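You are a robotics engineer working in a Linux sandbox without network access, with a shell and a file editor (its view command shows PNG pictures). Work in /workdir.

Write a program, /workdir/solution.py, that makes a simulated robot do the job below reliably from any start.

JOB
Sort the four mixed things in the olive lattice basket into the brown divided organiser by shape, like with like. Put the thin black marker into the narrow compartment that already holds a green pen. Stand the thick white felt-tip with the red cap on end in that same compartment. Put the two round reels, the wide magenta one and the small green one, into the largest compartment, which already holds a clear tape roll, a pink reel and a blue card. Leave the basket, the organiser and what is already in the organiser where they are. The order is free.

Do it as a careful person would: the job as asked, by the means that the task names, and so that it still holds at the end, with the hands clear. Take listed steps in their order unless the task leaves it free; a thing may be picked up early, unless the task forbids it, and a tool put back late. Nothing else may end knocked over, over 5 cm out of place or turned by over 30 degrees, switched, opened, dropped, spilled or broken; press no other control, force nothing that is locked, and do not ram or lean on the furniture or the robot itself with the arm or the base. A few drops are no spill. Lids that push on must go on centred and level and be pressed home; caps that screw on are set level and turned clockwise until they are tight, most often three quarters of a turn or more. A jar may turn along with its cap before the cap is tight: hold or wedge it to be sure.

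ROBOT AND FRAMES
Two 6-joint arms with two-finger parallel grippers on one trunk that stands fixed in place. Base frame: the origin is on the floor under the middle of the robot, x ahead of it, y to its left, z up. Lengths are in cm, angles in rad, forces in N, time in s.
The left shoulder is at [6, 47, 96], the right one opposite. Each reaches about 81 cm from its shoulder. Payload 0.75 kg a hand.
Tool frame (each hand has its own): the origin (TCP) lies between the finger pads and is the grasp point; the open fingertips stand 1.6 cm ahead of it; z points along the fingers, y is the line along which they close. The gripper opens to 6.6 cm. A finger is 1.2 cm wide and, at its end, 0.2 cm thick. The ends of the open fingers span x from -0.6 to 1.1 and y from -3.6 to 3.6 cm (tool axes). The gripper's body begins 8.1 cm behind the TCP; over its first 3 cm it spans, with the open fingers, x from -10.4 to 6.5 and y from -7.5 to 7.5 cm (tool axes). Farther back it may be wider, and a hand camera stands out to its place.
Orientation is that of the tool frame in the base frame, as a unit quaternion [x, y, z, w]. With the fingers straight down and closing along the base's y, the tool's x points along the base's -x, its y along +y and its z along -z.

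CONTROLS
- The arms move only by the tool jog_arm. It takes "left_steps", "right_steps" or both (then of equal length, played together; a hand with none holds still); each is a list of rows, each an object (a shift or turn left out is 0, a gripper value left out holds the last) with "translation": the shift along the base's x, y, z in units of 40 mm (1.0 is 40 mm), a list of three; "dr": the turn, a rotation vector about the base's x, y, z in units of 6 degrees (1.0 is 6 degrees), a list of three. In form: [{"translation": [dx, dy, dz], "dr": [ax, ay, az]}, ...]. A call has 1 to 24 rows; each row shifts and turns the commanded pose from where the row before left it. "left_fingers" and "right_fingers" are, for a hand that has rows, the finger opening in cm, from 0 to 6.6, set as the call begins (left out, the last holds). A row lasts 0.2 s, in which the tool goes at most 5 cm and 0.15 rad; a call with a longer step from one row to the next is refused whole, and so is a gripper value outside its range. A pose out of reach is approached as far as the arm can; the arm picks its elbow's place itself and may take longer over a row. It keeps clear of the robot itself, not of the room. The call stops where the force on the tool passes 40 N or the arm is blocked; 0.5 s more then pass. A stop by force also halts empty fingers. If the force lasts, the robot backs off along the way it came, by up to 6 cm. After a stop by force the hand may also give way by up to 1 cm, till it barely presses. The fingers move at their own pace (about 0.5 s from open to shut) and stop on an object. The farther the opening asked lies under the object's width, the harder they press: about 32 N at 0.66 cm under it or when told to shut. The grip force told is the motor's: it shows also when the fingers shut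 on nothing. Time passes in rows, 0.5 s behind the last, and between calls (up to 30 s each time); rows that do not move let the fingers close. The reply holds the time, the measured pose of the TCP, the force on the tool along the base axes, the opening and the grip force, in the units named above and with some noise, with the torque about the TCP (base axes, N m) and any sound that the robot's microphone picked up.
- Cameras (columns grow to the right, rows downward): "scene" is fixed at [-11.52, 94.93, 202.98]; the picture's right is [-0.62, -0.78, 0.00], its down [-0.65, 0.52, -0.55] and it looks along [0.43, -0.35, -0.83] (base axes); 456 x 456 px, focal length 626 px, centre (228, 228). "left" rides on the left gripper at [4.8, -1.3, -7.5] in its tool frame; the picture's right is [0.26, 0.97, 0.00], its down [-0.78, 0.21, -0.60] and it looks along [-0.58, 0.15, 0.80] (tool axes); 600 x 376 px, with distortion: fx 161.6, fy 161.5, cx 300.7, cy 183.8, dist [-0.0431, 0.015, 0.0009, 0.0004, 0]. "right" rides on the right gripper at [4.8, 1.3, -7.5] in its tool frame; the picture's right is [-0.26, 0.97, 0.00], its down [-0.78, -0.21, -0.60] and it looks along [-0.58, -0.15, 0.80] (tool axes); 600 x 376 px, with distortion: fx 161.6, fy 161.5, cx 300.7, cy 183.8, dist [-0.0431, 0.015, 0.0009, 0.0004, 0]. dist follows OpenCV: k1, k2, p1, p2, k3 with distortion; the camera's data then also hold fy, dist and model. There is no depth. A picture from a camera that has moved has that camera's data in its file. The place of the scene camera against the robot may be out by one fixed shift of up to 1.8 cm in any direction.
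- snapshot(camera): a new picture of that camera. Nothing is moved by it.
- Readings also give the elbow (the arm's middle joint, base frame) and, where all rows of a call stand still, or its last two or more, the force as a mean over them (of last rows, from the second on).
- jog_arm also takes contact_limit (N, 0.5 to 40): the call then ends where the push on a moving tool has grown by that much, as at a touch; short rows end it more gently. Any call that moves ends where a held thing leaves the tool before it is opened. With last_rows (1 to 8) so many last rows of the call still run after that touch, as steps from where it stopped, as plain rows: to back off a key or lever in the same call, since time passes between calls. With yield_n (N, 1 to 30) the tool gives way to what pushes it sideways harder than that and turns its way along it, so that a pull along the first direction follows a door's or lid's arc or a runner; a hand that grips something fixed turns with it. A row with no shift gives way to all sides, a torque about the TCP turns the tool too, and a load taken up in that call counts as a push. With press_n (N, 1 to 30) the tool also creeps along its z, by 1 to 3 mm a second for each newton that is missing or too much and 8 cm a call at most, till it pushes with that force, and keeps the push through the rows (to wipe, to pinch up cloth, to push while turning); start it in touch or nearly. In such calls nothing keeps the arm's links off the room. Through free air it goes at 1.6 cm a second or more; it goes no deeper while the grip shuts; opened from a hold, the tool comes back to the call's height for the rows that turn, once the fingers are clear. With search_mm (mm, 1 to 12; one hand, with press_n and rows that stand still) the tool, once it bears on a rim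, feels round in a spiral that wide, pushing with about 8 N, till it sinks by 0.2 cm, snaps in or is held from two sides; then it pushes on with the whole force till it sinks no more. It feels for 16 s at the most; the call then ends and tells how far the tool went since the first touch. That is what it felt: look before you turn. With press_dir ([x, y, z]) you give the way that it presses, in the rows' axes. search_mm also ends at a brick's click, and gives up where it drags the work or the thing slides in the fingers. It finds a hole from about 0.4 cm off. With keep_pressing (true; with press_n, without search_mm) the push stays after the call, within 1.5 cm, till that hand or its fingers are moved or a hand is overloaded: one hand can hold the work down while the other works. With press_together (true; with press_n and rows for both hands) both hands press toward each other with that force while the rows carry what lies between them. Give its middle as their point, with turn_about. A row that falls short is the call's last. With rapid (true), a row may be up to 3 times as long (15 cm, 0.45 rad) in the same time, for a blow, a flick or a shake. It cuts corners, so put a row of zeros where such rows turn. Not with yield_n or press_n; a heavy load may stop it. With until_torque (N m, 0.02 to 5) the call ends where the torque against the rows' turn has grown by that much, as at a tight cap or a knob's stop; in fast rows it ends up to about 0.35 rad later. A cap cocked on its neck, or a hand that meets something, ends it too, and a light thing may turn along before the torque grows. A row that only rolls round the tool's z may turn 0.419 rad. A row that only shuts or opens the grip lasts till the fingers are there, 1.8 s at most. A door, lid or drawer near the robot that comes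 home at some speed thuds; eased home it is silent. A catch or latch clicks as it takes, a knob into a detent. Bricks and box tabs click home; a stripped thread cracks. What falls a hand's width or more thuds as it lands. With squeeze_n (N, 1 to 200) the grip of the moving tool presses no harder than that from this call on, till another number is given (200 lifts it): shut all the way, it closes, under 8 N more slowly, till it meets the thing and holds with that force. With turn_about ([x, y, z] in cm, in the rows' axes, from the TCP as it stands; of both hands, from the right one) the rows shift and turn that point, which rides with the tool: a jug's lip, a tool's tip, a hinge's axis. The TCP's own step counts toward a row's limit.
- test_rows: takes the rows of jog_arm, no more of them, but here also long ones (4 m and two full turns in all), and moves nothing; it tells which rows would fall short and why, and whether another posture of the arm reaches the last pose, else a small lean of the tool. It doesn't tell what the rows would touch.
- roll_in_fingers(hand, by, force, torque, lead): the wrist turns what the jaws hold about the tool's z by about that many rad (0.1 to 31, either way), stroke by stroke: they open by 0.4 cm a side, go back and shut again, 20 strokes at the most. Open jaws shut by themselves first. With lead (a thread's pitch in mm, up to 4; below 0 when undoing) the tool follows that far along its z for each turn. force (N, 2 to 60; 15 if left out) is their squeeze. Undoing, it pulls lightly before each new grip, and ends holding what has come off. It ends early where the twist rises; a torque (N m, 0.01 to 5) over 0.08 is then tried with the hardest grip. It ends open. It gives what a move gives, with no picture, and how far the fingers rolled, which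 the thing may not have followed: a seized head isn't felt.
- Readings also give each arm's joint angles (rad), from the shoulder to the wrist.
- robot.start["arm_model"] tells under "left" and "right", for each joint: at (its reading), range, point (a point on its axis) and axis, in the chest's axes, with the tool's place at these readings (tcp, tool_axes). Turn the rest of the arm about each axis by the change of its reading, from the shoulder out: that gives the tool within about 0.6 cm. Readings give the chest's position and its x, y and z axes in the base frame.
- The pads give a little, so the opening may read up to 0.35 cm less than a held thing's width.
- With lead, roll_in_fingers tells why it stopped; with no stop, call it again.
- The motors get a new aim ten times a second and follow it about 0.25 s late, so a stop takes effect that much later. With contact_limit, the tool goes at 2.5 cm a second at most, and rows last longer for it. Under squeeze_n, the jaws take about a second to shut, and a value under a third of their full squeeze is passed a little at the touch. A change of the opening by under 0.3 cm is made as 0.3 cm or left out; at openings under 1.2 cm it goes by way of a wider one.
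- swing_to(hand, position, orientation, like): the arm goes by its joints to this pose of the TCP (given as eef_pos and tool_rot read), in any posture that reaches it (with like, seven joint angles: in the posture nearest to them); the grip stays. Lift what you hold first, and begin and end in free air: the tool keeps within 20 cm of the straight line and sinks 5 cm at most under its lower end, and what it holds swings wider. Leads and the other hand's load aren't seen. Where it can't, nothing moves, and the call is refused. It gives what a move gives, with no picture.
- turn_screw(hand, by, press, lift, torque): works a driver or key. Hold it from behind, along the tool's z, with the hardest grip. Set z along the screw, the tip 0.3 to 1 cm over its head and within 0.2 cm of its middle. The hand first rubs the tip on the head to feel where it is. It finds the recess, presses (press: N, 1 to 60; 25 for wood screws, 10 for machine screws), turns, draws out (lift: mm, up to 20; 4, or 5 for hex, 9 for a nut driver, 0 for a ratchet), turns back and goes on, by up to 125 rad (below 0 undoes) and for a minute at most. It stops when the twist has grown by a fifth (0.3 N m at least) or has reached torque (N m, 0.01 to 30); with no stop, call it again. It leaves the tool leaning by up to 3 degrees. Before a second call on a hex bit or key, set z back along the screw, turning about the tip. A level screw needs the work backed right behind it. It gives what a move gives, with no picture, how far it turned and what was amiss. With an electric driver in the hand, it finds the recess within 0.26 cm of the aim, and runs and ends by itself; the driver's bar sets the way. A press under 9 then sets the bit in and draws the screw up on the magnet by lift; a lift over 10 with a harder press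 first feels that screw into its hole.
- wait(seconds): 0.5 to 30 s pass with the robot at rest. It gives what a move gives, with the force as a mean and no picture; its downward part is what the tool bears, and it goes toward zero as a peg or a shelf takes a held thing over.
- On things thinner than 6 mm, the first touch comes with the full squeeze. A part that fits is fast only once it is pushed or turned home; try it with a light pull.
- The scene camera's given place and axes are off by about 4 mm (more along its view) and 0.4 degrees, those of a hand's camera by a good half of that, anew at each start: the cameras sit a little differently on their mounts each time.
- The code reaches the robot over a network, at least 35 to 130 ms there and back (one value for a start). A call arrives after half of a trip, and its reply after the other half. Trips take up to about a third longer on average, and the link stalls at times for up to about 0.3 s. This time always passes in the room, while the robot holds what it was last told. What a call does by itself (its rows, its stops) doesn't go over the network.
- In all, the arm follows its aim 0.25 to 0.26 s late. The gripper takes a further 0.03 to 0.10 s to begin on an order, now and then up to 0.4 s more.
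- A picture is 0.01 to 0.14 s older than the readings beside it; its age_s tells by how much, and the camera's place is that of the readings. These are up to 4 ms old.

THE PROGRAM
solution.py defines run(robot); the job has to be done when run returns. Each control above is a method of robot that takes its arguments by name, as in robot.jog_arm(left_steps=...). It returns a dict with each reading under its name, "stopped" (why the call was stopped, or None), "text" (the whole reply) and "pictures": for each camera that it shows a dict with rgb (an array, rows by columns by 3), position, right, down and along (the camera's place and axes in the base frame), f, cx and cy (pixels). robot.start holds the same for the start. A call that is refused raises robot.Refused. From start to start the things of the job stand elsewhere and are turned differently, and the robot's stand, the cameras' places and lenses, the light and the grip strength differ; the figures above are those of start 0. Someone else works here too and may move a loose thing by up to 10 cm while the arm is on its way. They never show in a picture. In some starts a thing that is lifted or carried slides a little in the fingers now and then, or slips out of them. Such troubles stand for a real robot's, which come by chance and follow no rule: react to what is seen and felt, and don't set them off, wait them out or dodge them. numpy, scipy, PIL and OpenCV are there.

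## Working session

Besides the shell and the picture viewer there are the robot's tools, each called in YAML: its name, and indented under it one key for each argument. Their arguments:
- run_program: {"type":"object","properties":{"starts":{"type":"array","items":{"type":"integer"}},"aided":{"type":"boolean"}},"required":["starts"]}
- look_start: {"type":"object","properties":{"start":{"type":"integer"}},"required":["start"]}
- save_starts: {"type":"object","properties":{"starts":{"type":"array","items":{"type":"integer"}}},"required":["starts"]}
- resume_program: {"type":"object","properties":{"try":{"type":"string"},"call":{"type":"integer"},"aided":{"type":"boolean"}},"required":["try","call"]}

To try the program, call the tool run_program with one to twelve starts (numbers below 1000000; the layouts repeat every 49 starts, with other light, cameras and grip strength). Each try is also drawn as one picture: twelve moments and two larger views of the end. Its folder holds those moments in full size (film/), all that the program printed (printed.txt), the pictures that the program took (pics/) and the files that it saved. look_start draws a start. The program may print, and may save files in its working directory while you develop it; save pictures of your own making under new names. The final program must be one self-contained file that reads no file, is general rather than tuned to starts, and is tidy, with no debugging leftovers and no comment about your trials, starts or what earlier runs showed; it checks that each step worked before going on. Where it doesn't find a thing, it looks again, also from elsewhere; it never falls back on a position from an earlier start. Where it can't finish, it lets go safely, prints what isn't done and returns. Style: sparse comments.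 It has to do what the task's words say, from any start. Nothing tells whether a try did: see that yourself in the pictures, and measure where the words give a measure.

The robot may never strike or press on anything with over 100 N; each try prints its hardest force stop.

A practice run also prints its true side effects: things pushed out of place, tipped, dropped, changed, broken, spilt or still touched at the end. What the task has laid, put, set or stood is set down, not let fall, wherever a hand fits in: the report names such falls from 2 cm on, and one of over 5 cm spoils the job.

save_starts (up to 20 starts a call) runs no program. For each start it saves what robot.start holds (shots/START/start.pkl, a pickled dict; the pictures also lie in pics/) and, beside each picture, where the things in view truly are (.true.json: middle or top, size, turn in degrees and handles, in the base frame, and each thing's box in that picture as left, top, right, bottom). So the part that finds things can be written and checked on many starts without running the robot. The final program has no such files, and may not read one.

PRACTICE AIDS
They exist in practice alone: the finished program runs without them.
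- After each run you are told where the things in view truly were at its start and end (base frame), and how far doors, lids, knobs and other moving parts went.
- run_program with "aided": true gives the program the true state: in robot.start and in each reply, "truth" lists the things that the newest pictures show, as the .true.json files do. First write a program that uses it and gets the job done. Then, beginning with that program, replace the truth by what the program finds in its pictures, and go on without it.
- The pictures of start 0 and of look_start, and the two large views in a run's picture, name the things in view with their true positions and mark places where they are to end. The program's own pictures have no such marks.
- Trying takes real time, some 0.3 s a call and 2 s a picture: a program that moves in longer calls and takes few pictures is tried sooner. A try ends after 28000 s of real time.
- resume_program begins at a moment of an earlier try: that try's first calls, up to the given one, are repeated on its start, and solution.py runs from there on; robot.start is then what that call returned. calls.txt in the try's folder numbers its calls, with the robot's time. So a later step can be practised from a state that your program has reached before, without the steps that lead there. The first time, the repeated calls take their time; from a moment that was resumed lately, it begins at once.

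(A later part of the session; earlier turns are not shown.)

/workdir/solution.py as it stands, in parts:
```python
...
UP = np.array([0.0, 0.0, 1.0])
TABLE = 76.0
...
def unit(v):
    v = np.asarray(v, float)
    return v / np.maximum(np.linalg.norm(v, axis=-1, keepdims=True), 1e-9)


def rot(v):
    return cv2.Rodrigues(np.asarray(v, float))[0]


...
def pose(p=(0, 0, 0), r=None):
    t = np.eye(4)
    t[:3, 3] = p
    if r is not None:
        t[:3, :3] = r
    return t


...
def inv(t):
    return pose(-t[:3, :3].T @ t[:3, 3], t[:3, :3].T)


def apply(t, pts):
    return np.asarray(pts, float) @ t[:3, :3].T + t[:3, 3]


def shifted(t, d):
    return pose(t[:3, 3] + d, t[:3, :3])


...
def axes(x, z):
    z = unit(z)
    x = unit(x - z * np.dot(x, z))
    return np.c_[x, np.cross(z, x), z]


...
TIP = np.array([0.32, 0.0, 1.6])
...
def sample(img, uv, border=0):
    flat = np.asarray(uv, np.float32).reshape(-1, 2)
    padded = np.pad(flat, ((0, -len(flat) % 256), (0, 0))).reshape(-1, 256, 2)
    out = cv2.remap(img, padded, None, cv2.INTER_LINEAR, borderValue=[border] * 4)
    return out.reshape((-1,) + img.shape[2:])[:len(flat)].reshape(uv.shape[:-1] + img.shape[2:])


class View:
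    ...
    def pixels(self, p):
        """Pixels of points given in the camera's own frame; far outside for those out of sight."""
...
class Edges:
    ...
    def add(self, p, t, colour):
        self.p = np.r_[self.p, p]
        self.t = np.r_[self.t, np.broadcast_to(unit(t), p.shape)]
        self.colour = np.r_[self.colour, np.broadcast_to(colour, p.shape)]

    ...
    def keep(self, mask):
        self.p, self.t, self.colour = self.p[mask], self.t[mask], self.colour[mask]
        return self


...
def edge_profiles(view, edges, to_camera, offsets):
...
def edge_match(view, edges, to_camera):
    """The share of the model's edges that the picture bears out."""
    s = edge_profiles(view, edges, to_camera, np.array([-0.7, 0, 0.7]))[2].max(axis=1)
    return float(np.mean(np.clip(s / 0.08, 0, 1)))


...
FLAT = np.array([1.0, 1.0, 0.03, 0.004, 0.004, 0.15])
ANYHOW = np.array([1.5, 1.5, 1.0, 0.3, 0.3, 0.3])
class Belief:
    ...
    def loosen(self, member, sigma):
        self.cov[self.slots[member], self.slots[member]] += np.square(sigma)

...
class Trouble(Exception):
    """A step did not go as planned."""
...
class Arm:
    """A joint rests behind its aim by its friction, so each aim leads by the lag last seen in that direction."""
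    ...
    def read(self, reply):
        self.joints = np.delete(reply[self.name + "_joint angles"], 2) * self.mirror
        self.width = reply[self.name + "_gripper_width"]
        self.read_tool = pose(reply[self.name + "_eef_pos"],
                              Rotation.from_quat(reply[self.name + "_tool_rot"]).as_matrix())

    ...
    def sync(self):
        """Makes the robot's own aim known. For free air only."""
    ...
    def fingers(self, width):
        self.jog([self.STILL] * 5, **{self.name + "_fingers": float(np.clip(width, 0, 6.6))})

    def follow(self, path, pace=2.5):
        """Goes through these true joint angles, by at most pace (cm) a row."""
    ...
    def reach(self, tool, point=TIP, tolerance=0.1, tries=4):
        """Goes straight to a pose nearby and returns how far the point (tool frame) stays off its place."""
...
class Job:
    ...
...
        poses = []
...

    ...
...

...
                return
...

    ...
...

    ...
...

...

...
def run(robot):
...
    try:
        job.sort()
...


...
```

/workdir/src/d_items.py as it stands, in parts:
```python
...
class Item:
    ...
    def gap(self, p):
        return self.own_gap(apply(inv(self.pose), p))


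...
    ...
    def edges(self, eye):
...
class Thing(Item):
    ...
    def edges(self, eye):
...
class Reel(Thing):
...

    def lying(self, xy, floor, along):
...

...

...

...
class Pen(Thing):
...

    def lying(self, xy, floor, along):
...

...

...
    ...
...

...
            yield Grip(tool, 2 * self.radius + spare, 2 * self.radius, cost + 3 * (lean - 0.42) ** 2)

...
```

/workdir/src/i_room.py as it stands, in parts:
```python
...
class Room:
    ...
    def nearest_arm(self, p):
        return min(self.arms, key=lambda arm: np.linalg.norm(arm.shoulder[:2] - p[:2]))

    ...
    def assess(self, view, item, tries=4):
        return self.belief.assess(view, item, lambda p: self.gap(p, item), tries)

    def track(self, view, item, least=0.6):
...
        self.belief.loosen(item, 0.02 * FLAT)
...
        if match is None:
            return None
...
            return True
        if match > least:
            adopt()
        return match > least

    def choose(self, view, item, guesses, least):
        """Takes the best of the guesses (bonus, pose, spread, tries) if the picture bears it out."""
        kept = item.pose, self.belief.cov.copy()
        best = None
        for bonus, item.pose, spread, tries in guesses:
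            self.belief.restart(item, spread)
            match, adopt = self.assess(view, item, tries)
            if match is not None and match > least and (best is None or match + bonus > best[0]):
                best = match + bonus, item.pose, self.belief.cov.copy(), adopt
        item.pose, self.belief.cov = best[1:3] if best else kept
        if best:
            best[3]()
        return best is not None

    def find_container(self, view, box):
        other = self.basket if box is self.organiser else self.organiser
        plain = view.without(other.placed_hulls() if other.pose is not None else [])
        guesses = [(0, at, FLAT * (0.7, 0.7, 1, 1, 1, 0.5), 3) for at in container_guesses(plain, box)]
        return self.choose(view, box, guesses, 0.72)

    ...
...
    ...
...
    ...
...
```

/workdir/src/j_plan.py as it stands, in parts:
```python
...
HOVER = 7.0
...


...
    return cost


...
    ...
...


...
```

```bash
        return patches(view.without(hulls) if thing.tint == "black" else view, thing, middle[:2], reach)

    def find_thing(self, view, thing, middle, reach=16):
        """Looks for the thing round the middle: lying flat, or else at any slant."""
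        spots = self.spots(view, thing, middle, reach)
        flat = [(contrast, at, FLAT * (0.6, 0.6, 1, 1, 1, 1), 6)
                for contrast, xy, along in spots for at in thing.lying(xy, self.floor_at(xy), along)]
        if self.choose(view, thing, flat, 0.8):
            return True
        slanted = [(contrast - 0.05, at, ANYHOW, 16) for contrast, xy, along in spots[:2]
                   for at in thing.slanted(xy, self.floor_at(xy), along)]
        return self.choose(view, thing, flat + slanted, 0.62)

    def see_held(self, view, arm):
        """Measures how the held thing sits in the fingers, then takes it out of the view."""
        def placing(d):
            return inv(arm.mount) @ nudged(pose(TIP), d) @ pose(-TIP) @ arm.hold

        thing, fits = arm.held, []
        for spread, tries in (((0.1, 0.06, 0.1, 0.03, 0.025, 0.02), 4), ((0.7, 0.15, 0.7, 0.1, 0.25, 0.06), 24)):
            fits.append(fit(view, thing.edges, placing, spread, tries, reach=6))
        d, match, _ = fits[int(fits[1][1] > fits[0][1] + 0.08)]
        if match > 0.45:
            arm.hold = arm.mount @ placing(d)
        blot(view, apply(inv(arm.mount) @ arm.hold, thing.points))
        return match > 0.45

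    def map_clutter(self, view):
        """Notes how far each spot is from whatever else stands beyond the table's near edge."""
        rgb, seen = from_above(view, TABLE)
        ground = np.dstack([MAP, np.full(MAP.shape[:2], TABLE)])
        hulls = [hull for box in self.lying(*self.things) for hull in box.placed_hulls(solid=True)]
        shown = sample(np.ones_like(view.free), view.project(ground)) > 0.99
        hidden = shown & ~view.without(hulls, margin=5).sees(ground)
        paper = bare(rgb) & seen & (rgb.min(axis=2) > 0.75)
        beyond = sum(paper[map_cells(MAP * share)] for share in np.arange(0.3, 1, 0.02)) >= 4
        clutter = cv2.morphologyEx(np.uint8(beyond & ~hidden & ~bare(rgb)), cv2.MORPH_OPEN, np.ones((7, 7)))
        self.clutter = CELL * (cv2.distanceTransform(1 - clutter, cv2.DIST_L2, 5)
                               - cv2.distanceTransform(clutter, cv2.DIST_L2, 5))


E
python - <<'E'
s=open('/workdir/src/c_view.py').read()
s=s.replace('''    def pixels(self, p):''','''    def attach(self, owner):
        """From now on the camera's place follows what is known of its owner."""
        self.owner, self.joints = owner, owner.joints

    @property
    def place(self):
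        return self.owner.camera(self.joints) if self.owner else self.given_place

    def hide(self, hulls, margin=2):
        for hull in hulls:
            blot(self, apply(inv(self.place), hull), margin)

    def without(self, hulls, margin=1):
        view = copy.copy(self)
        view.free = self.free.copy()
        view.hide(hulls, margin)
        return view

    def pixels(self, p):''')
s=s.replace('''        self.place = pose(pic["position"], axes(np.array(pic["right"]), pic["along"]))
''','''        self.given_place = pose(pic["position"], axes(np.array(pic["right"]), pic["along"]))
        self.owner = self.joints = None
''')
a=s.index('    def on_level');b=s.index('    def sees')
s=s[:a]+s[b:]
open('/workdir/src/c_view.py','w').write(s)
s=open('/workdir/src/a_base.py').read()
s=s.replace('import itertools\n','import copy\nimport functools\nimport itertools\nfrom collections import namedtuple\n').replace('from scipy.ndimage import map_coordinates\n','')
open('/workdir/src/a_base.py','w').write(s)
s=open('/workdir/src/b_shapes.py').read()
s=s.replace('def finger_points(','@functools.lru_cache(maxsize=64)\ndef finger_points(').replace('def body_points(step=1.6)','def body_points(step=1.3)')
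s=s.replace('''    walls = both(np.maximum(polygon_gap(p, OUTER), -hollow), p[..., 2] - RIM)
    return np.minimum(walls, both(polygon_gap(p, OUTER), p[..., 2] - FLOOR))
''','''    return both(np.maximum(polygon_gap(p, OUTER), -hollow), p[..., 2] - RIM)
''')
open('/workdir/src/b_shapes.py','w').write(s)
s=open('/workdir/src/f_belief.py').read()
s=s.replace('''        values, vectors =''','''        eye = apply(inv(item.pose), view.place[:3, 3])
        if view.sees(apply(item.pose, edges(eye).p)).sum() < 0.25 * len(item.edges(eye).p):
            return None, None
        values, vectors =''')
s=s.replace('''Returns the match, and a function that adopts the result."""''','''Returns the match (None out of sight) and a call to adopt it."""''')
open('/workdir/src/f_belief.py','w').write(s)
E
cat > src/d_items.py <<'E'
# ---------------------------------------------------------------- the items of the job

# A way to take a thing: the tool's pose, the opening before and after, and how much it is to be avoided.
Grip = namedtuple("Grip", "tool opening width cost")


def pinch(point, x, z, depth):
    """The tool pose that has the point between the fingers, depth behind their tips."""
    return pose(point, axes(x, z)) @ pose(depth * UP - TIP)


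class Item:
    """Something with a pose in the room, an outline (edges) and a signed distance (own_gap)."""
    pose = None
    roughness = 1.0

    def nudge(self, d):
        if self.pose is not None:
            self.pose = nudged(self.pose, d)

    def gap(self, p):
        return self.own_gap(apply(inv(self.pose), p))


class Container(Item):
    def covers(self, xy):
        return polygon_gap(apply(inv(self.pose), np.r_[xy[:2], TABLE]), self.outline) < 0

    def placed_hulls(self, solid=False):
        block = [np.r_[at_height(self.outline, 0), at_height(self.outline, self.height)]]
        return [apply(self.pose, hull) for hull in self.hulls() + (block if solid else [])]


class Organiser(Container):
    name = "organiser"
    outline, height, floor = OUTER, RIM, FLOOR
    edges = staticmethod(organiser_edges)
    CORNER, STEP = np.array([-16.0, -9.0, 0.0]), 0.15

    def __init__(self):
        x, y, self.heights = [np.arange(lo, hi, self.STEP) for lo, hi in zip(self.CORNER, (12, 16, 15))]
        self.ground = np.stack(np.meshgrid(x, y, indexing="ij"), -1)
        self.field = self.tabulate(organiser_gap)

    def tabulate(self, gap_of):
        return np.stack([np.float32(gap_of(on_level(self.ground, z))) for z in self.heights], -1)

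    def hulls(self):
        return [np.r_[at_height(OUTER, 0), at_height(OUTER, RIM)], CARD] + [corners(*box) for box in STICKS]

    def own_gap(self, p):
        cell = np.rint((p - self.CORNER) / self.STEP).astype(np.int32)
        inside = np.clip(cell, 0, np.array(self.field.shape) - 1)
        beyond = np.abs(cell - inside).max(axis=-1) * self.STEP
        return self.field[inside[..., 0], inside[..., 1], inside[..., 2]] + beyond


class Basket(Container):
    """Its frame lies on the table under its middle, y toward the wider end."""
    name = "basket"
    height, floor = 4.6, 0.3
    roughness = 3.0
    HALF = np.array([(5.2, -10.8), (6.3, -10.1), (6.8, -8.6), (8.95, 5.8), (8.85, 8.0), (7.9, 9.9), (6.1, 10.9)])
    outline = np.r_[HALF, HALF[::-1] * (-1, 1)]

    def hulls(self):
        """The solid bands at the top and at the foot of the lattice."""
        def level(side, z):
            return at_height(np.array(side) * (0.89 + 0.11 * z / self.height), z)

        return [np.r_[level(side, low), level(side, high)]
                for side in sides(self.outline) for low, high in ((0.3, 1.0), (3.3, self.height))]

    def own_gap(self, p):
        side = polygon_gap(p, self.outline) + 0.8 * np.clip(1 - p[..., 2] / self.height, 0, 1)
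        return both(np.abs(side + 0.15) - 0.2, p[..., 2] - self.height)

    def edges(self, eye):
        edges = Edges()
        for a, b in sides(self.outline):
            out = unit([b[1] - a[1], a[0] - b[0], 0])
            if (out - UP / self.height) @ (eye - np.r_[a, self.height]) < 0:
                edges.add_line(np.r_[a, self.height - 0.3], np.r_[b, self.height - 0.3], OLIVE, 0.5)
            else:
                edges.add_line(np.r_[a, 0.1] - out, np.r_[b, 0.1] - out, OLIVE, 0.5)
        return edges


class Thing(Item):
    """A loose thing, round about its z axis. Its parts are drums: from z, to z, radius, colour."""
    hole = 0.0
    patch_at = 0.0

    def __init__(self):
        self.length = self.parts[-1][1] - self.parts[0][0]
        self.radius = max(part[2] for part in self.parts)
        self.points = np.concatenate([ring(self.radius, z, int(8 + 8 * self.radius))
                                      for z in np.linspace(-0.5, 0.5, int(2 + self.length / 0.6)) * self.length])

    def own_gap(self, p):
        r = np.hypot(p[..., 0], p[..., 1])
        return both(span(r, self.hole or -9, self.radius), np.abs(p[..., 2]) - self.length / 2)

    def edges(self, eye):
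        edges = Edges()
        away = np.hypot(eye[0], eye[1])
        for low, high, radius, colour in self.parts:
            middle = UP * (low + high) / 2
            for z in (low, high):
                p = ring(radius, z, int(16 + 16 * radius))
                near = np.sum((p * (1, 1, 0)) * (eye - p), axis=1) > 0
                end = abs(z) > self.length / 2 - 0.1
                p = p[near != (end and (eye[2] - z) * (z - middle[2]) > 0)]
                if end or colour is RED:
                    edges.add_facing(p, np.cross(UP, p), (middle - p) * (1 if end else UP), eye, colour)
            if self.hole and abs(eye[2]) > 0.4 * away:
                p = ring(self.hole, np.sign(eye[2]) * self.length / 2, 28)
                edges.add_facing(p, np.cross(UP, p), p * (1, 1, 0), eye, colour)
            if not self.hole and away > 1.2 * radius:
                for turn in np.arccos(radius / away) * np.array([1, -1]):
                    out = radius * heading(np.arctan2(eye[1], eye[0]) + turn)
                    edges.add_facing(line(out + UP * low, out + UP * high, 0.4), UP, -out, eye, colour)
        return edges


class Reel(Thing):
    compartment, window = LARGE, ((-4.6, -2.2), (0.8, 2.2))
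    release = 0.7

    def lying(self, xy, floor, along):
        return [pose((*xy, floor + self.length / 2))]

    def slanted(self, xy, floor, along):
        return [pose((*xy, floor + self.length))] + [pose((*xy, floor + self.radius), axes(UP, heading(a)))
                                                     for a in np.arange(6) * np.pi / 6]

    def lead(self, hold):
        return hold[:3, 3]

    def grips(self):
        middle, axis = self.pose[:3, 3], self.pose[:3, 2] * np.sign(self.pose[2, 2])
        if axis[2] < 0.6:
            up = unit(UP - axis * axis[2])
            for way, lean in itertools.product((1, -1), (-0.5, -0.25, 0, 0.25, 0.5)):
                z = rot(lean * axis) @ -up
                tool = pinch(middle - z * self.radius, way * np.cross(axis, z), z, 1.5)
                yield Grip(tool, self.length + 1.4, self.length, 1 + abs(lean))
            return
        for turn, lean in itertools.product(np.radians(np.arange(0, 360, 15)), (0, -0.25, 0.25, -0.5, 0.5)):
            x, y, _ = axes(heading(turn), -axis).T
            z = rot(lean * y) @ -axis
            for aside, depth, opening, width, cost in self.pinches:
                tool = pinch(middle + axis * self.length / 2 + aside * y, x, z, depth - 0.2 * abs(lean))
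                yield Grip(tool, opening, width, cost + 3 * lean ** 2)

    def attitudes(self, hold):
        """Tool orientations over the organiser, each with its cost."""
        tilts = [np.zeros(3)] + [t * heading(a) for t in (0.2, 0.4, 0.6) for a in np.arange(8) * np.pi / 4]
        for tilt, turn in itertools.product(tilts, np.radians(np.arange(0, 360, 15))):
            r = rot(tilt) @ axes(heading(turn), -UP)
            yield r, 0.5 * tilt @ tilt + 2 * min(1 - (r @ hold[:3, 2])[2] ** 2, 0.4)


class MagentaReel(Reel):
    """Too wide for the compartment with fingers round it, so one finger goes into its hole."""
    name, tint, patch = "magenta reel", "magenta", (6.0, 6.0)
    parts, hole = [(-0.8, 0.8, 3.0, MAGENTA)], 1.1
    pinches = [(1.9, 1.0, 3.05, 2.1, 0), (-1.9, 1.0, 3.05, 2.1, 0)]
    target = (-2.6, -0.9), 2.0


class GreenReel(Reel):
    name, tint, patch = "green reel", "green", (3.2, 3.2)
    parts, hole = [(-1.0, 1.0, 1.6, GREEN)], 0.55
    pinches = [(0, 1.3, 4.6, 3.2, 0), (0, 1.3, 4.0, 3.2, 0.2)]
    target = (-2.0, -0.3), 1.5


class Pen(Thing):
    """Taken near one end by a leaning hand, and stood in the slot so that it tips away from the ribbon."""
    compartment, window = SLOT, ((-11.4, -2.2), (-9.6, 3.4))
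    release = 1.0

    def lying(self, xy, floor, along):
        return [pose((*xy, floor + self.radius), axes(UP, way * along)) @ pose(-self.patch_at * UP)
                for way in ((1, -1) if self.patch_at else (1,))]

    def slanted(self, xy, floor, along):
        return [shifted(at, UP) for at in self.lying(xy, floor, along)]

    def top(self, hold):
        """The direction, in the tool frame, toward the end that is held."""
        return hold[:3, 2] * np.sign((TIP - hold[:3, 3]) @ hold[:3, 2])

    def lead(self, hold):
        return hold[:3, 3] - self.top(hold) * self.length / 2

    def grips(self):
        middle, axis = self.pose[:3, 3], self.pose[:3, 2]
        up = unit(UP - axis * axis[2])
        for (along, cost), lean, spare in itertools.product(self.pinches, np.radians([-25, 0, 15, 22, 30, 38, 46]),
                                                            (1.7, 0.9)):
            foot = -np.sign(along) * axis
            depth = (self.radius - self.tip_lift - 0.48 * abs(np.sin(lean))) / np.cos(lean)
            tool = pinch(middle + along * axis, -foot, foot * np.sin(lean) - up * np.cos(lean), depth)
            yield Grip(tool, 2 * self.radius + spare, 2 * self.radius, cost + 1.2 * (lean / self.radius) ** 2)

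    def attitudes(self, hold):
        for (lean, cost), turn in itertools.product(self.leans, np.radians(np.arange(0, 360, 10))):
            upright = axes(heading(turn), (-0.02, -np.sin(lean), np.cos(lean)))
            yield upright @ axes(np.array([0.0, 1.0, 0.0]), self.top(hold)).T, cost


class FeltTip(Pen):
    name, tint, patch, patch_at = "white felt-tip", "red", (1.8, 4.8), 4.3
    parts = [(-6.72, -5.95, 0.85, RED), (-5.95, 1.8, 0.85, WHITE), (2.0, 6.68, 0.9, RED)]
    pinches, tip_lift = [(1.0, 0), (3.0, 1.0), (-1.5, 1.5), (-3.5, 1.5)], 0.2
    leans, target = [(0.18, 0)], ((-10.85, -1.2), 0.5)


class Marker(Pen):
    name, tint, patch = "black marker", "black", (1.1, 7.6)
    parts = [(-3.8, 3.8, 0.53, DARK)]
    pinches, tip_lift = [(2.7, 0), (-2.7, 0)], 0.0
    leans, target = [(0.2, 0), (0.1, 0.3), (0.35, 0.2)], ((-10.7, 2.6), 1.0)


E
python - <<'E'
import re
s=open('/workdir/src/a_base.py').read()
s=s.replace('''def corners(''','''def on_level(grid, z):
    return np.dstack([grid, np.full(grid.shape[:2], z)])


def corners(''')
open('/workdir/src/a_base.py','w').write(s)
for f in ('g_search','i_room'):
    s=open(f'/workdir/src/{f}.py').read()
    s=s.replace("np.dstack([MAP, np.full(MAP.shape[:2], z)])","on_level(MAP, z)").replace("np.dstack([grid, np.full(grid.shape[:2], 1.4)])","on_level(grid, 1.4)").replace("np.dstack([MAP, np.full(MAP.shape[:2], TABLE)])","on_level(MAP, TABLE)")
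    s=s.replace("Organiser(), Basket(), loose_things()","Organiser(), Basket(), [MagentaReel(), GreenReel(), FeltTip(), Marker()]")
    open(f'/workdir/src/{f}.py','w').write(s)
E
cat > src/j_plan.py <<'E'
# ---------------------------------------------------------------- planning

HOVER = 7.0
TOO_RISKY = 25.0
# A way into the organiser: its cost, the tool's orientation and the leading point's places, in the organiser's frame.
Descent = namedtuple("Descent", "cost turn places")


def risk(clearance):
    return np.exp(np.minimum((0.3 - clearance) / 0.15, 30))


def strain(arm, tools):
    room = min(joint_room(arm.solve(tool)) for tool in tools)
    return 2 * np.exp(-room / 0.08) if room > 0 else np.inf


def hand_risk(room, tool, width, *but):
    body = apply(tool, BODY_POINTS)
    return (risk(room.gap(apply(tool, finger_points(round(width, 1))), *but).min())
            + risk(min(room.gap(body).min(), body[:, 2].min() - TABLE) - 0.5)
            + 3 / (1 + np.exp(room.clutter_gap(body).min() / 1.5)))


def grip_cost(room, arm, grip, *but):
    cost = grip.cost + strain(arm, [grip.tool, shifted(grip.tool, HOVER * UP)])
    if cost < TOO_RISKY:
        cost += max(hand_risk(room, shifted(grip.tool, lift * UP), grip.opening, *but) for lift in (0, 1.5))
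    return cost


def spread_out(cost):
    """The least cost of getting to each cell by a small step aside."""
    for axis in (0, 1):
        padded = np.pad(np.swapaxes(cost, 0, axis), ((3, 3), (0, 0)), constant_values=np.inf)
        cost = np.swapaxes(np.min([padded[i:len(padded) - 6 + i] + 0.002 * (i - 3) ** 2 for i in range(7)], 0), 0, axis)
    return cost


class Lowering:
    """Finds the roomiest way down into a thing's compartment, with the hand's orientation kept."""
    LEVEL, ABOVE = 3, 9.8

    def __init__(self, room, thing):
        self.room, self.thing = room, thing
        box = room.organiser
        self.field, self.support = box.field, FLOOR
        target, spread = thing.target
        for other in room.things:
            if other is not thing and other.pose is not None and stowed(room, other):
                at = inv(box.pose) @ other.pose
                if isinstance(other, Reel) and isinstance(thing, Reel):
                    self.support, target = apply(at, other.points)[:, 2].max(), at[:2, 3]
                elif other.compartment is thing.compartment:
                    self.field = np.minimum(self.field, box.tabulate(lambda p: other.own_gap(apply(inv(at), p))))
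        x, y = [np.arange(lo, hi, box.STEP) for lo, hi in zip(*thing.window)]
        self.cells = np.stack(np.meshgrid(x, y, indexing="ij"), -1)
        self.drops = np.arange(0.15, self.ABOVE - self.support, self.LEVEL * box.STEP)
        off_target = np.sum((self.cells - target) ** 2, axis=2) / spread ** 2
        self.end_cost = 0.5 * off_target[..., None] + 0.25 * self.drops + 1.5 * np.maximum(self.drops - 1.2, 0) ** 2
        self.end_cost[..., self.drops > 4] = np.inf

    def clearance(self, points, levels):
        """The least gap of the points, for each cell of the window and each level."""
        box = self.room.organiser
        least = np.full(self.cells.shape[:2] + (levels,), 3, np.float32)
        nx, ny, _ = least.shape
        first = np.rint((points + np.r_[self.cells[0, 0], 0] - box.CORNER) / box.STEP).astype(int)
        first[:, 2] = np.maximum(first[:, 2], 0)
        for i, j, k in first[np.all((first >= 0) & (first < np.array(self.field.shape) - (nx, ny, 0)), axis=1)]:
            block = self.field[i:i + nx, j:j + ny, k:k + self.LEVEL * levels:self.LEVEL]
            np.minimum(least[..., :block.shape[2]], block, out=least[..., :block.shape[2]])
        return least

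    def way_down(self, points):
        costs = 0.25 * risk(self.clearance(points, len(self.drops)))
        for level in range(len(self.drops) - 2, -1, -1):
            costs[..., level] += spread_out(costs[..., level + 1])
        total = costs + self.end_cost
        *cell, end = np.unravel_index(np.argmin(total), total.shape)
        places = []
        for level in range(end, len(self.drops)):
            if places:
                steps = (self.cells - self.cells[tuple(cell)]) / self.room.organiser.STEP
                aside = np.where(np.abs(steps).max(axis=2) < 3.5, 0.002 * np.sum(steps ** 2, axis=2), np.inf)
                cell = np.unravel_index(np.argmin(costs[..., level] + aside), aside.shape)
            places.insert(0, np.r_[self.cells[tuple(cell)], self.drops[level] - self.drops[0]])
        return total.min(), np.array(places)

    def tool(self, turn, place, hold):
        return self.room.organiser.pose @ pose(place, turn) @ pose(-self.thing.lead(hold))

    def plan(self, arm, hold, width, shortlist=8):
        thing = self.thing
        width = round(width + thing.release, 1)
        own = apply(hold, thing.points) - thing.lead(hold)
        fingers = finger_points(width) - thing.lead(hold)
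        options = []
        for turn, cost in thing.attitudes(hold):
            base = (self.support + self.drops[0] - (own @ turn[2]).min()) * UP
            end = self.tool(turn, base + np.r_[thing.target[0], 0], hold)
            cost += strain(arm, [end, shifted(end, self.drops[-1] * UP)])
            if cost < TOO_RISKY and end[2, 2] < -0.1:
                points = np.r_[own, fingers] @ turn.T + base
                rough = np.min(risk(self.clearance(points[points[:, 2] < 9][::2], 5)) + self.end_cost[..., :5])
                rough += risk(self.room.gap(apply(end, BODY_POINTS[::4]) + UP).min())
                options.append((cost + rough, cost, turn, base, points))
        best = Descent(np.inf, None, None)
        for _, cost, turn, base, points in sorted(options, key=lambda o: o[0])[:shortlist]:
            way_cost, places = self.way_down(points)
            tools = [self.tool(turn, place, hold) for place in places[::-3] + base]
            cost += way_cost + strain(arm, tools) + max(hand_risk(self.room, t, width, *self.room.items) for t in tools)
            if cost < best.cost:
                best = Descent(cost, turn, places + base)
        return best


def stowed(room, thing):
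    """Whether the thing's low end is down in its compartment, and the felt-tip upright."""
    at = inv(room.organiser.pose) @ thing.pose
    low = min(apply(at, [UP * thing.length / 2, -UP * thing.length / 2]), key=lambda p: p[2])
    upright = abs(at[2, 2]) > 0.7 or not isinstance(thing, FeltTip)
    return polygon_gap(low, thing.compartment) < 0 and low[2] < RIM - 2 and upright


def best_grip(room, lowering, arms, known, *but):
    """The cheapest (cost, arm, grip) that also gets the thing into its compartment; known caches the ways down."""
    thing, best = lowering.thing, (TOO_RISKY, None, None)
    grips = [(grip_cost(room, arm, grip, *but), arm, grip) for arm in arms for grip in thing.grips()]
    for cost, arm, grip in sorted(grips, key=lambda g: g[0]):
        if cost + 0.5 > best[0]:
            break
        hold = inv(grip.tool) @ thing.pose
        key = (arm.name,) + tuple(np.round(np.r_[hold[:3, 3], hold[:3, 2] * np.sign(hold[:3, 2] @ (1, 2, 4))], 1))
        if key not in known:
            known[key] = lowering.plan(arm, hold, grip.width, shortlist=4).cost
        best = min(best, (cost + known[key], arm, grip), key=lambda b: b[0])
    return best


def route(room, arm, goal):
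    """Joint angles along a way to the goal that keeps the hand and what it holds above everything."""
    start = arm.tool()
    first, last = arm.solve(start), arm.solve(goal)
    points = [BODY_POINTS[::3], finger_points(round(arm.width, 1))[::3]]
    middle = arm.hold[:3, 3] if arm.held else TIP
    points = np.concatenate(points + ([apply(arm.hold, arm.held.points[::3])] if arm.held else []))

    def clearance(tool):
        p = apply(tool, points)
        return min(room.gap(p).min(), p[:, 2].min() - TABLE, room.clutter_gap(p).min() + 1)

    def raised(tool, lift):
        wrist = apply(tool, -HAND * UP) + lift * UP - arm.shoulder
        reach = np.sqrt(max(59.6 ** 2 - wrist[2] ** 2, 0))
        return shifted(tool, lift * UP - unit(wrist * (1, 1, 0)) * max(np.hypot(*wrist[:2]) - reach, 0))

    count = 2 + int(max(np.abs(last - first).max() / 0.1, np.linalg.norm(gap(start, goal)[:3]) / 2))
    shares = np.linspace(0, 1, count)
    margins = np.min([np.full(count, 2.5), clearance(start) - 0.3 + 0.5 * np.arange(count),
                      clearance(goal) - 0.3 + 0.5 * np.arange(count)[::-1]], axis=0)
    for straight in (1, 0.5, 0):
        tools = [forward(arm.shoulder, first + s * (last - first)) for s in shares]
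        tools = [shifted(t, straight * ((1 - s) * apply(start, middle) + s * apply(goal, middle) - apply(t, middle)))
                 for t, s in zip(tools, shares)]
        needs = [next((lift for lift in range(24) if clearance(shifted(t, lift * UP)) > m), 24)
                 for t, m in zip(tools, margins)]
        lifts = np.max(needs - 0.7 * np.maximum(np.abs(np.arange(count)[:, None] - np.arange(count)) - 1, 0), axis=1)
        steps = ([(start, lift) for lift in np.arange(0, lifts[0], 2)] + list(zip(tools, lifts))
                 + [(goal, lift) for lift in np.arange(0, lifts[-1], 2)[::-1]])
        path = np.array([arm.solve(raised(*step)) for step in steps])
        if min(map(joint_room, path)) > min(joint_room(first), 0) - 0.08 and np.abs(np.diff(path, axis=0)).max() < 0.45:
            return path[1:]
    raise Trouble("there is no way for the hand")


E
cat > dev/t_plan.py <<'E'
exec(open('/workdir/dev/lib.py').read())
import time
np.set_printoptions(precision=2,suppress=True,linewidth=170)
NAMES={'magenta reel':'magenta ribbon reel','green reel':'green thread reel','white felt-tip':'marker pen','black marker':'black marker'}
class Fake:
    class Refused(Exception): pass
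    def __init__(s,st): s.start=st
    def snapshot(s,camera): return s.start
_O=Organiser();Organiser.__init__=lambda s:s.__dict__.update(_O.__dict__)
def setup(s):
    st=load(s);T=truth(s);room=Room(Fake(st));v=room.view(room.scene)
    pen=T['marker pen'];room.basket.pose=flat_pose(*pen['centre'][:2],np.radians(pen['yaw']))@pose((0,-2,0));o=org(T)
    if o: room.organiser.pose=flat_pose(*o[0],o[1])
    else: room.find_container(v,room.organiser)
    room.map_clutter(v)
    for t in room.things:
        x=T[NAMES[t.name]];t.pose=pose(x['centre']) if isinstance(t,Reel) else pose(x['centre'],axes(UP,heading(np.radians(x['yaw']))))
    return room,v
def describe(room,t,arm,g,L):
    hold=inv(g.tool)@t.pose;D=L.plan(arm,hold,g.width)
    pts=np.r_[apply(hold,t.points),finger_points(round(g.width+t.release,1))]
    cl=min(room.gap(apply(L.tool(D.turn,p,hold),pts),t,*([room.things[0]] if t is room.things[1] else [])).min() for p in D.places)
    end=L.tool(D.turn,D.places[-1],hold);bc=room.gap(apply(end,BODY_POINTS),t).min()
    drop=apply(end@hold,t.points)[:,2].min()-76-L.support
    pc=room.gap(apply(g.tool,BODY_POINTS)).min()
    return D,end@hold,'%s pick %.1f lean %2.0f body %.1f | pl %.1f tilt %2.0f cl %.2f body %.1f drop %.1f'%(arm.name[0],grip_cost(room,arm,g),np.degrees(np.arccos(-g.tool[2,2])),pc,D.cost,np.degrees(np.arccos(-end[2,2])),cl,bc,drop)
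if __name__=='__main__':
  for s in map(int,sys.argv[1:]):
    room,v=setup(s)
    for t in room.things:
        t0=time.time();L=Lowering(room,t);c,arm,g=best_grip(room,L,room.arms,{});dt=time.time()-t0
        if arm is None: print(s,t.tint[:3],'NONE %.0fs'%dt);t.pose=None;continue
        D,fin,txt=describe(room,t,arm,g,L)
        print(s,t.tint[:3],txt,D.places[-1][:2],'%.0fs'%dt,flush=True)
        O=room.organiser.pose
        t.pose=[O@pose((*D.places[-1][:2],1.4)),O@pose((*D.places[-1][:2],3.2)),O@pose((-10.85,-1.2,.7),axes([1,0,0.],[-.04,-.28,1]))@pose(6.7*UP),fin][room.things.index(t)]
E
python dev/t_plan.py 0 7 8 3
```

```text
0 mag l pick 1.2 lean  0 body 5.4 | pl 2.0 tilt 23 cl 0.33 body 1.6 drop 1.5 [-1.6  -0.55] 4s
0 gre l pick 0.1 lean  0 body 5.1 | pl 0.4 tilt 11 cl 0.49 body 2.7 drop 0.6 [-1.75 -0.7 ] 1s
0 red l pick 0.1 lean 15 body 2.8 | pl 3.0 tilt 69 cl 0.15 body 4.9 drop 1.5 [-10.8  -1. ] 1s
0 bla l pick 0.3 lean 15 body 3.0 | pl 0.4 tilt 69 cl 0.68 body 3.5 drop 1.1 [-10.5   2.6] 0s
7 mag r pick 1.3 lean  0 body 5.0 | pl 1.5 tilt 11 cl 0.31 body 3.2 drop 1.0 [-2.05 -0.7 ] 6s
7 gre r pick 0.1 lean  0 body 5.1 | pl 0.4 tilt  0 cl 0.51 body 3.3 drop 1.0 [-2.35 -0.25] 2s
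7 red r pick 0.2 lean 15 body 2.8 | pl 2.9 tilt 68 cl 0.15 body 4.4 drop 1.5 [-10.8   -1.15] 1s
7 bla r pick 0.6 lean 15 body 3.0 | pl 0.4 tilt 67 cl 0.69 body 3.2 drop 1.1 [-10.5   2.6] 0s
8 mag l pick 1.5 lean 14 body 3.5 | pl 4.3 tilt 34 cl 0.17 body 2.1 drop 1.5 [-1.15  0.2 ] 4s
8 gre l pick 0.1 lean  0 body 5.1 | pl 2.7 tilt 34 cl 0.47 body 2.3 drop 1.5 [-1.  -0.4] 1s
8 red l pick 0.3 lean 22 body 2.1 | pl 3.0 tilt 62 cl 0.15 body 1.7 drop 1.5 [-10.8  -1. ] 1s
8 bla l pick 0.3 lean 15 body 3.0 | pl 0.5 tilt 70 cl 0.55 body 1.9 drop 1.1 [-10.65   2.6 ] 0s
3 mag r pick 1.7 lean 14 body 4.1 | pl 1.3 tilt 11 cl 0.38 body 2.9 drop 1.1 [-2.2  -0.55] 5s
3 gre r pick 1.0 lean 29 body 3.4 | pl 0.4 tilt 11 cl 0.55 body 3.4 drop 0.2 [-2.2  0.2] 3s
3 red r pick 1.0 lean 30 body 1.3 | pl 3.1 tilt 50 cl 0.15 body 2.1 drop 1.5 [-10.8   -1.15] 1s
3 bla r pick 4.8 lean 30 body 1.9 | pl 0.3 tilt 49 cl 0.45 body 2.8 drop 0.6 [-10.65   2.6 ] 1s
```

```bash
cd /workdir && python - <<'E'
s=open('src/i_room.py').read()
a=s.index('    def track(');b=s.index('    def choose(')
s=s[:a]+'''    def track(self, view, item, least=0.6):
        """Refines the item's pose. True if it is seen about where expected, None if that place is out of sight."""
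        self.belief.loosen(item, 0.02 * FLAT)
        match, adopt = self.assess(view, item, 10)
        if match is None:
            return None
        if match < 0.9 and self.choose(view, item, [(0, item.pose, FLAT, 16)], max(match + 0.08, least + 0.1)):
            return True
        if match > least:
            adopt()
        return match > least

'''+s[b:]
open('src/i_room.py','w').write(s)
s=open('src/j_plan.py').read()
s=s.replace('''        self.end_cost = 0.5 * off_target[..., None] + 0.25 * self.drops + 1.5 * np.maximum(self.drops - 1.2, 0) ** 2
''','''        self.end_cost = 0.5 * off_target[..., None] + 0.25 * self.drops
        self.end_cost += thing.drop_cost * np.maximum(self.drops - thing.free_drop, 0) ** 2
''')
open('src/j_plan.py','w').write(s)
s=open('src/d_items.py').read()
s=s.replace("    release = 0.7\n","    release, free_drop, drop_cost = 0.7, 1.2, 1.5\n").replace("    release = 1.0\n","    release, free_drop, drop_cost = 1.0, 0.15, 4.0\n")
s=s.replace("cost + 1.2 * (lean / self.radius) ** 2)","cost + 3 * (lean - 0.42) ** 2)")
open('src/d_items.py','w').write(s)
E
cat > src/k_job.py <<'E'
# ---------------------------------------------------------------- the job

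def apart(a, b):
    return np.linalg.norm(gap(a, b) * (1, 1, 1, 5, 5, 5))


class Job:
    def __init__(self, robot):
        self.room = Room(robot)
        self.done = set()

    # -- getting about

    def travel(self, arm, goal):
        for other in self.room.arms:
            if other is not arm and apart(other.tool(), other.home) > 8:
                other.sync()
                other.follow(route(self.room, other, other.home))
        arm.sync()
        arm.follow(route(self.room, arm, goal))

    def overlook(self, p, turn=0.0, arm=None):
        """A picture from above the point."""
        arm = arm or self.room.nearest_arm(p)
        out = unit(np.r_[p[:2] - arm.shoulder[:2], 0])
        poses = []
        for lean in np.arange(0, 1.1, 0.1):
            z = out * np.sin(lean) - UP * np.cos(lean)
            tool = pose(np.r_[p[:2] - 20 * z[:2], TABLE + 19], axes(rot(turn * UP) @ -out, z))
            poses.append((strain(arm, [tool]) + lean, tool))
        cost, tool = min(poses, key=lambda option: option[0])
        if np.isinf(cost):
            raise Trouble("a place is too far away to look at")
        self.travel(arm, tool)
        if arm.width < 6 and not arm.held:
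            arm.fingers(6.6)
        return self.room.view(arm)

    # -- finding

    def find_containers(self):
        room = self.room
        view = room.view(room.scene)
        for box in (room.organiser, room.basket):
            if not room.find_container(view, box):
                raise Trouble(f"the {box.name} is not to be seen")
        room.map_clutter(view)
        for box in (room.organiser, room.basket):
            view = self.overlook(box.pose[:3, 3])
            room.track(view, box)
        for thing in room.things:
            room.find_thing(view, thing, room.basket.pose[:3, 3])

    def find(self, thing, near):
        room = self.room
        for middle, turn in ((near, 0), (room.basket.pose[:3, 3], 0), (near, 1.3)):
            view = self.overlook(middle, turn)
            for box in (room.basket, room.organiser):
                room.track(view, box)
            if room.find_thing(view, thing, middle):
                return
        raise Trouble(f"the {thing.name} is not to be found")

    # -- handling

    def take(self, arm, thing, grip):
        room = self.room
        self.travel(arm, shifted(grip.tool, HOVER * UP))
        arm.fingers(grip.opening)
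        for lift in (HOVER, 3.0):
            arm.reach(shifted(grip.tool, lift * UP), tolerance=0.4, tries=2)
            view = room.view(arm)
            before = thing.pose
            seen = room.track(view, thing)
            if seen is False:
                thing.pose = None
                raise Trouble(f"the {thing.name} is not where it was")
            if lift == HOVER:
                room.track(view, room.basket)
            grip = min(thing.grips(), key=lambda g: apart(g.tool, grip.tool) + abs(g.opening - grip.opening))
            if np.linalg.norm(gap(before, thing.pose)[:3]) > 1.5 or grip_cost(room, arm, grip) > TOO_RISKY:
                raise Trouble(f"the {thing.name} has been moved")
        arm.reach(shifted(grip.tool, 1.4 * UP))
        short = arm.reach(grip.tool, tries=3)
        if np.linalg.norm(short) > 0.55:
            raise Trouble(f"the fingers did not get down round the {thing.name}")
        arm.fingers(0)
        if not -0.6 < arm.width - grip.width < 0.5:
            arm.fingers(grip.opening)
            raise Trouble(f"the fingers missed the {thing.name}")
        arm.held = thing
        arm.hold = shifted(inv(grip.tool) @ thing.pose, short @ grip.tool[:3, :3] * (1, 0, 1))
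        arm.reach(shifted(grip.tool, HOVER * UP), tolerance=1, tries=1)
        room.see_held(room.view(arm), arm)

    def let_go(self, arm):
        thing, arm.held = arm.held, None
        thing.pose = arm.tool() @ arm.hold
        arm.fingers(arm.width + 0.15 + thing.release)

    def look_down(self, arm):
        view = self.room.view(arm)
        self.room.see_held(view, arm)
        return self.room.track(view, self.room.organiser)

    def lower(self, arm, lowering):
        thing, hold = arm.held, arm.hold
        way = lowering.plan(arm, hold, arm.width + 0.15)
        if way.cost > TOO_RISKY:
            raise Trouble(f"there is no way in for the {thing.name}")

        def go(level, **how):
            return arm.reach(lowering.tool(way.turn, way.places[level], arm.hold), thing.lead(arm.hold), **how)

        self.travel(arm, lowering.tool(way.turn, way.places[0], hold))
        self.look_down(arm)
        last = len(way.places) - 1
        levels = [0, 5] + list(range(7, last, 2)) + [last]
        for level in levels:
            short = go(level, tolerance=0.15)
            if np.linalg.norm(short) > 0.4:
                print("short", short)
                break
            if level in (5, 9):
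                self.look_down(arm)
                go(level, tolerance=0.15)
        tools = [lowering.tool(way.turn, place, arm.hold) for place in way.places[:level]]
        self.let_go(arm)
        if isinstance(thing, Pen):
            back = arm.tool() @ pose(-3 * UP)
            arm.reach(back, tolerance=0.5, tries=2)
            arm.reach(shifted(back, 7 * UP), tolerance=1, tries=1)
        else:
            for tool in tools[::-2]:
                arm.reach(tool, tolerance=0.3, tries=2)

    def check(self, arm, thing):
        room = self.room
        view = self.overlook(apply(room.organiser.pose, (-5, 0, 0)), arm=arm)
        expected, thing.pose = thing.pose, None
        room.track(view, room.organiser)
        if not room.choose(view, thing, [(0, shifted(expected, -0.7 * UP), 0.6 * ANYHOW, 30)], 0.5):
            thing.pose = expected
            print("unseen", thing.name)
        return stowed(room, thing)

    def sort(self):
        room = self.room
        self.find_containers()
        for thing in room.things:
            if thing.pose is None:
                self.find(thing, room.basket.pose[:3, 3])
            lowering = Lowering(room, thing)
            cost, arm, grip = best_grip(room, lowering, room.arms, {})
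            self.take(arm, thing, grip)
            self.lower(arm, lowering)
            if self.check(arm, thing):
                self.done.add(thing)
        self.travel(arm, arm.home)


def run(robot):
    job = Job(robot)
    try:
        job.sort()
    except Trouble as trouble:
        print("Stopped:", trouble)
    print("Not done:", [thing.name for thing in job.room.things if thing not in job.done])
E
cat > dev/debug.py <<'E'


# ================================================================ debug only
import time as _time, os as _os, traceback as _tb
np.set_printoptions(precision=2, suppress=True, linewidth=170)
_D = {"n": 0, "im": None, "view": None, "truth": {}, "clock": 0, "calls": 0, "log": open("debug.txt", "w")}
_NAMES = {'magenta reel': 'magenta ribbon reel', 'green reel': 'green thread reel', 'white felt-tip': 'marker pen', 'black marker': 'black marker'}
def _say(*a):
    print("%5.0f c%d" % (_D["clock"], _D["calls"]), *a, file=_D["log"], flush=True)
_print = print
def print(*a, **k):
    if not k: _say("PRINT", *a)
    _print(*a, **k)
def _flush():
    if _D["im"] is not None:
        cv2.imwrite("v%03d.jpg" % _D["n"], _D["im"], [cv2.IMWRITE_JPEG_QUALITY, 88])
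def _draw(view, item, X, col):
    if view is not _D["view"]: return
    E = item.edges(inv(X)[:3, 3])
    if not len(E.p): return
    uv, n, s = edge_profiles(view, E, X, np.array([-.7, 0, .7]))
    for q, k in zip(uv, s.max(1)):
        if abs(q).max() < 1000:
            c = (col if k > .04 else (0, 0, 255)) if sample(view.free, q[None])[0] > .9 else (255, 128, 0)
            cv2.circle(_D["im"], tuple(np.int32(((q + .5) * 2 - .5) * 8)), 6, c, -1, shift=3)
def _wrap(cls, name, after):
    f = getattr(cls, name)
    def g(*a, **k):
        t = _time.process_time()
        try: r = f(*a, **k)
        except Trouble as e:
            _say(name, "TROUBLE", e); raise
        after(r, _time.process_time() - t, *a, **k); return r
    setattr(cls, name, g)
def _true(item):
    x = _D["truth"].get(_NAMES.get(item.name, ""))
    if x is None or "centre" not in x: return ""
    return "true %s yaw %s tilt %s" % (x["centre"], x.get("yaw"), x.get("tilt"))
def _err(item, at):
    x = _D["truth"].get(_NAMES.get(item.name, ""))
    if x is None or "centre" not in x: return ""
    out = "err %s" % (at[:3, 3] - x["centre"])
    if isinstance(item, Pen): out += " tilt %.1f/%s" % (np.degrees(np.arcsin(abs(at[2, 2]))), x.get("tilt"))
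    else: out += " tilt %.1f/%s" % (np.degrees(np.arccos(min(1, abs(at[2, 2])))), x.get("tilt"))
    return out
def _view(v, dt, room, owner):
    _flush(); _D["n"] += 1; _D["view"] = v
    _D["im"] = cv2.resize(v.rgb[:, :, ::-1].astype(np.uint8), None, fx=2, fy=2, interpolation=cv2.INTER_CUBIC)
    _say("VIEW", _D["n"], owner.name, owner.tool()[:3, 3] if owner is not room.scene else "")
_wrap(Room, "view", _view)
_M = []
_wrap(Room, "assess", lambda r, dt, *a, **k: _M.append(None if r[0] is None else round(float(r[0]), 2)))
def _tracked(name):
    def after(r, dt, room, view, item, *a, **k):
        if item.pose is not None and r: _draw(view, item, inv(view.place) @ item.pose, (0, 255, 0))
        _say("  ", name, item.name, r, _M[:8], item.pose[:3, 3] if item.pose is not None else None, _err(item, item.pose) if item.pose is not None else "",
             "off %s" % np.degrees(view.owner.offset) if view.joints is not None else "", "%.1fs" % dt); _M.clear()
    return after
for _n in ("track", "find_thing", "find_container"): _wrap(Room, _n, _tracked(_n))
def _held(r, dt, room, view, arm):
    free = view.free; view.free = _D["free"]
    _draw(view, arm.held, inv(arm.mount) @ arm.hold, (0, 255, 255))
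    m = edge_match(view, (lambda E: E.keep(sample(view.free, view.pixels(apply(inv(arm.mount) @ arm.hold, E.p))) > .99))(arm.held.edges(apply(inv(arm.hold), arm.mount[:3, 3]))), inv(arm.mount) @ arm.hold)
    view.free = free
    _say("   held", r, "%.2f" % m, "was", _D["hold"][:3, 3], _D["hold"][:3, 2], "now", arm.hold[:3, 3], arm.hold[:3, 2], "w %.2f" % arm.width, _err(arm.held, arm.tool() @ arm.hold))
_see = Room.see_held
def _see2(room, view, arm):
    _D["free"] = view.free.copy(); _D["hold"] = arm.hold; return _see(room, view, arm)
Room.see_held = _see2
_wrap(Room, "see_held", _held)
_follow = Arm.follow
def _follow2(arm, *a, **k):
    _D["moves"] = _D.get("moves", 0) + 1; return _follow(arm, *a, **k)
Arm.follow = _follow2
def _reach(r, dt, arm, tool, *a, **k):
    _say("   reach z %.1f" % tool[2, 3], "left", r, "rot %.1f" % np.degrees(np.linalg.norm(gap(arm.tool(), tool)[3:])), "n", _D.get("moves"), "lag", (1000 * (arm.joints - arm.aim)).astype(int)); _D["moves"] = 0
_wrap(Arm, "reach", _reach)
_wrap(Arm, "fingers", lambda r, dt, arm, w: _say("   fingers %.2f -> %.2f" % (w, arm.width)))
_wrap(Job, "travel", lambda r, dt, job, arm, goal: (_say("TRAVEL", arm.name, goal[:3, 3], "z", goal[:3, 2], "q", arm.joints, "left", gap(arm.tool(), goal)[:3]), _D.update(moves=0)))
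_wrap(Job, "take", lambda r, dt, job, arm, thing, grip: _say("TAKEN", thing.name))
_wrap(Job, "let_go", lambda r, dt, job, arm: _say("LET GO", apply(inv(job.room.organiser.pose) @ arm.tool(), TIP)))
def _check(r, dt, job, arm, thing):
    at = inv(job.room.organiser.pose) @ thing.pose if thing.pose is not None else np.eye(4)
    if thing.pose is not None: _draw(_D["view"], thing, inv(_D["view"].place) @ thing.pose, (0, 255, 255))
    _say("CHECK", thing.name, r, _M[:8], at[:3, 3], at[:3, 2], _err(thing, thing.pose) if thing.pose is not None else ""); _M.clear()
_wrap(Job, "check", _check)
_plan = Lowering.plan
def _plan2(self, arm, hold, width, shortlist=8):
    r = _plan(self, arm, hold, width, shortlist)
    if shortlist == 8: _say("PLAN cost %.1f" % r.cost, *(("tilt %.0f" % np.degrees(np.arccos(-r.turn[2, 2])), "z", r.turn[:, 2], r.places[[0, 5, 9, -1]].round(1).tolist()) if r.turn is not None else ()))
    return r
Lowering.plan = _plan2
_best = best_grip
def best_grip(room, lowering, *a):
    t = _time.process_time(); r = _best(room, lowering, *a)
    _say("GRIP", lowering.thing.name, "%.1f" % r[0], *((r[1].name, r[2].tool[:3, 3], "z", r[2].tool[:3, 2], r[2].opening) if r[1] else ()), "%.1fs" % (_time.process_time() - t)); return r
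class _Robot:
    def __init__(self, robot): self._r = robot; self.start = robot.start; self.Refused = robot.Refused
    def __getattr__(self, name):
        f = getattr(self._r, name)
        def g(**k):
            r = f(**k); _D["calls"] += 1; _D["clock"] = r.get("clock", _D["clock"])
            if name == "snapshot": _D["truth"] = {x["name"]: x for x in r.get("truth") or []}
            if r.get("stopped"): _say("STOPPED", r["stopped"])
            extra = [l for l in r.get("text", "").split("\n") if "sound" in l.lower() or "heard" in l.lower()]
            if extra: _say("SOUND", extra)
            return r
        return g
_run = run
def run(robot):
    try: _run(_Robot(robot))
    except Exception:
        _say(_tb.format_exc()); _print(_tb.format_exc())
    finally: _flush(); _say("END")
E
cat > dev/build.py <<'E'
import glob,sys
s=''.join(open(f).read() for f in sorted(glob.glob('/workdir/src/*.py')))
if 'debug' in sys.argv: s+=open('/workdir/dev/debug.py').read()
open('/workdir/solution.py','w').write(s)
compile(s,'solution.py','exec');print(len(s.split('\n')),'lines')
E
python dev/build.py debug
```

```text
1625 lines
```

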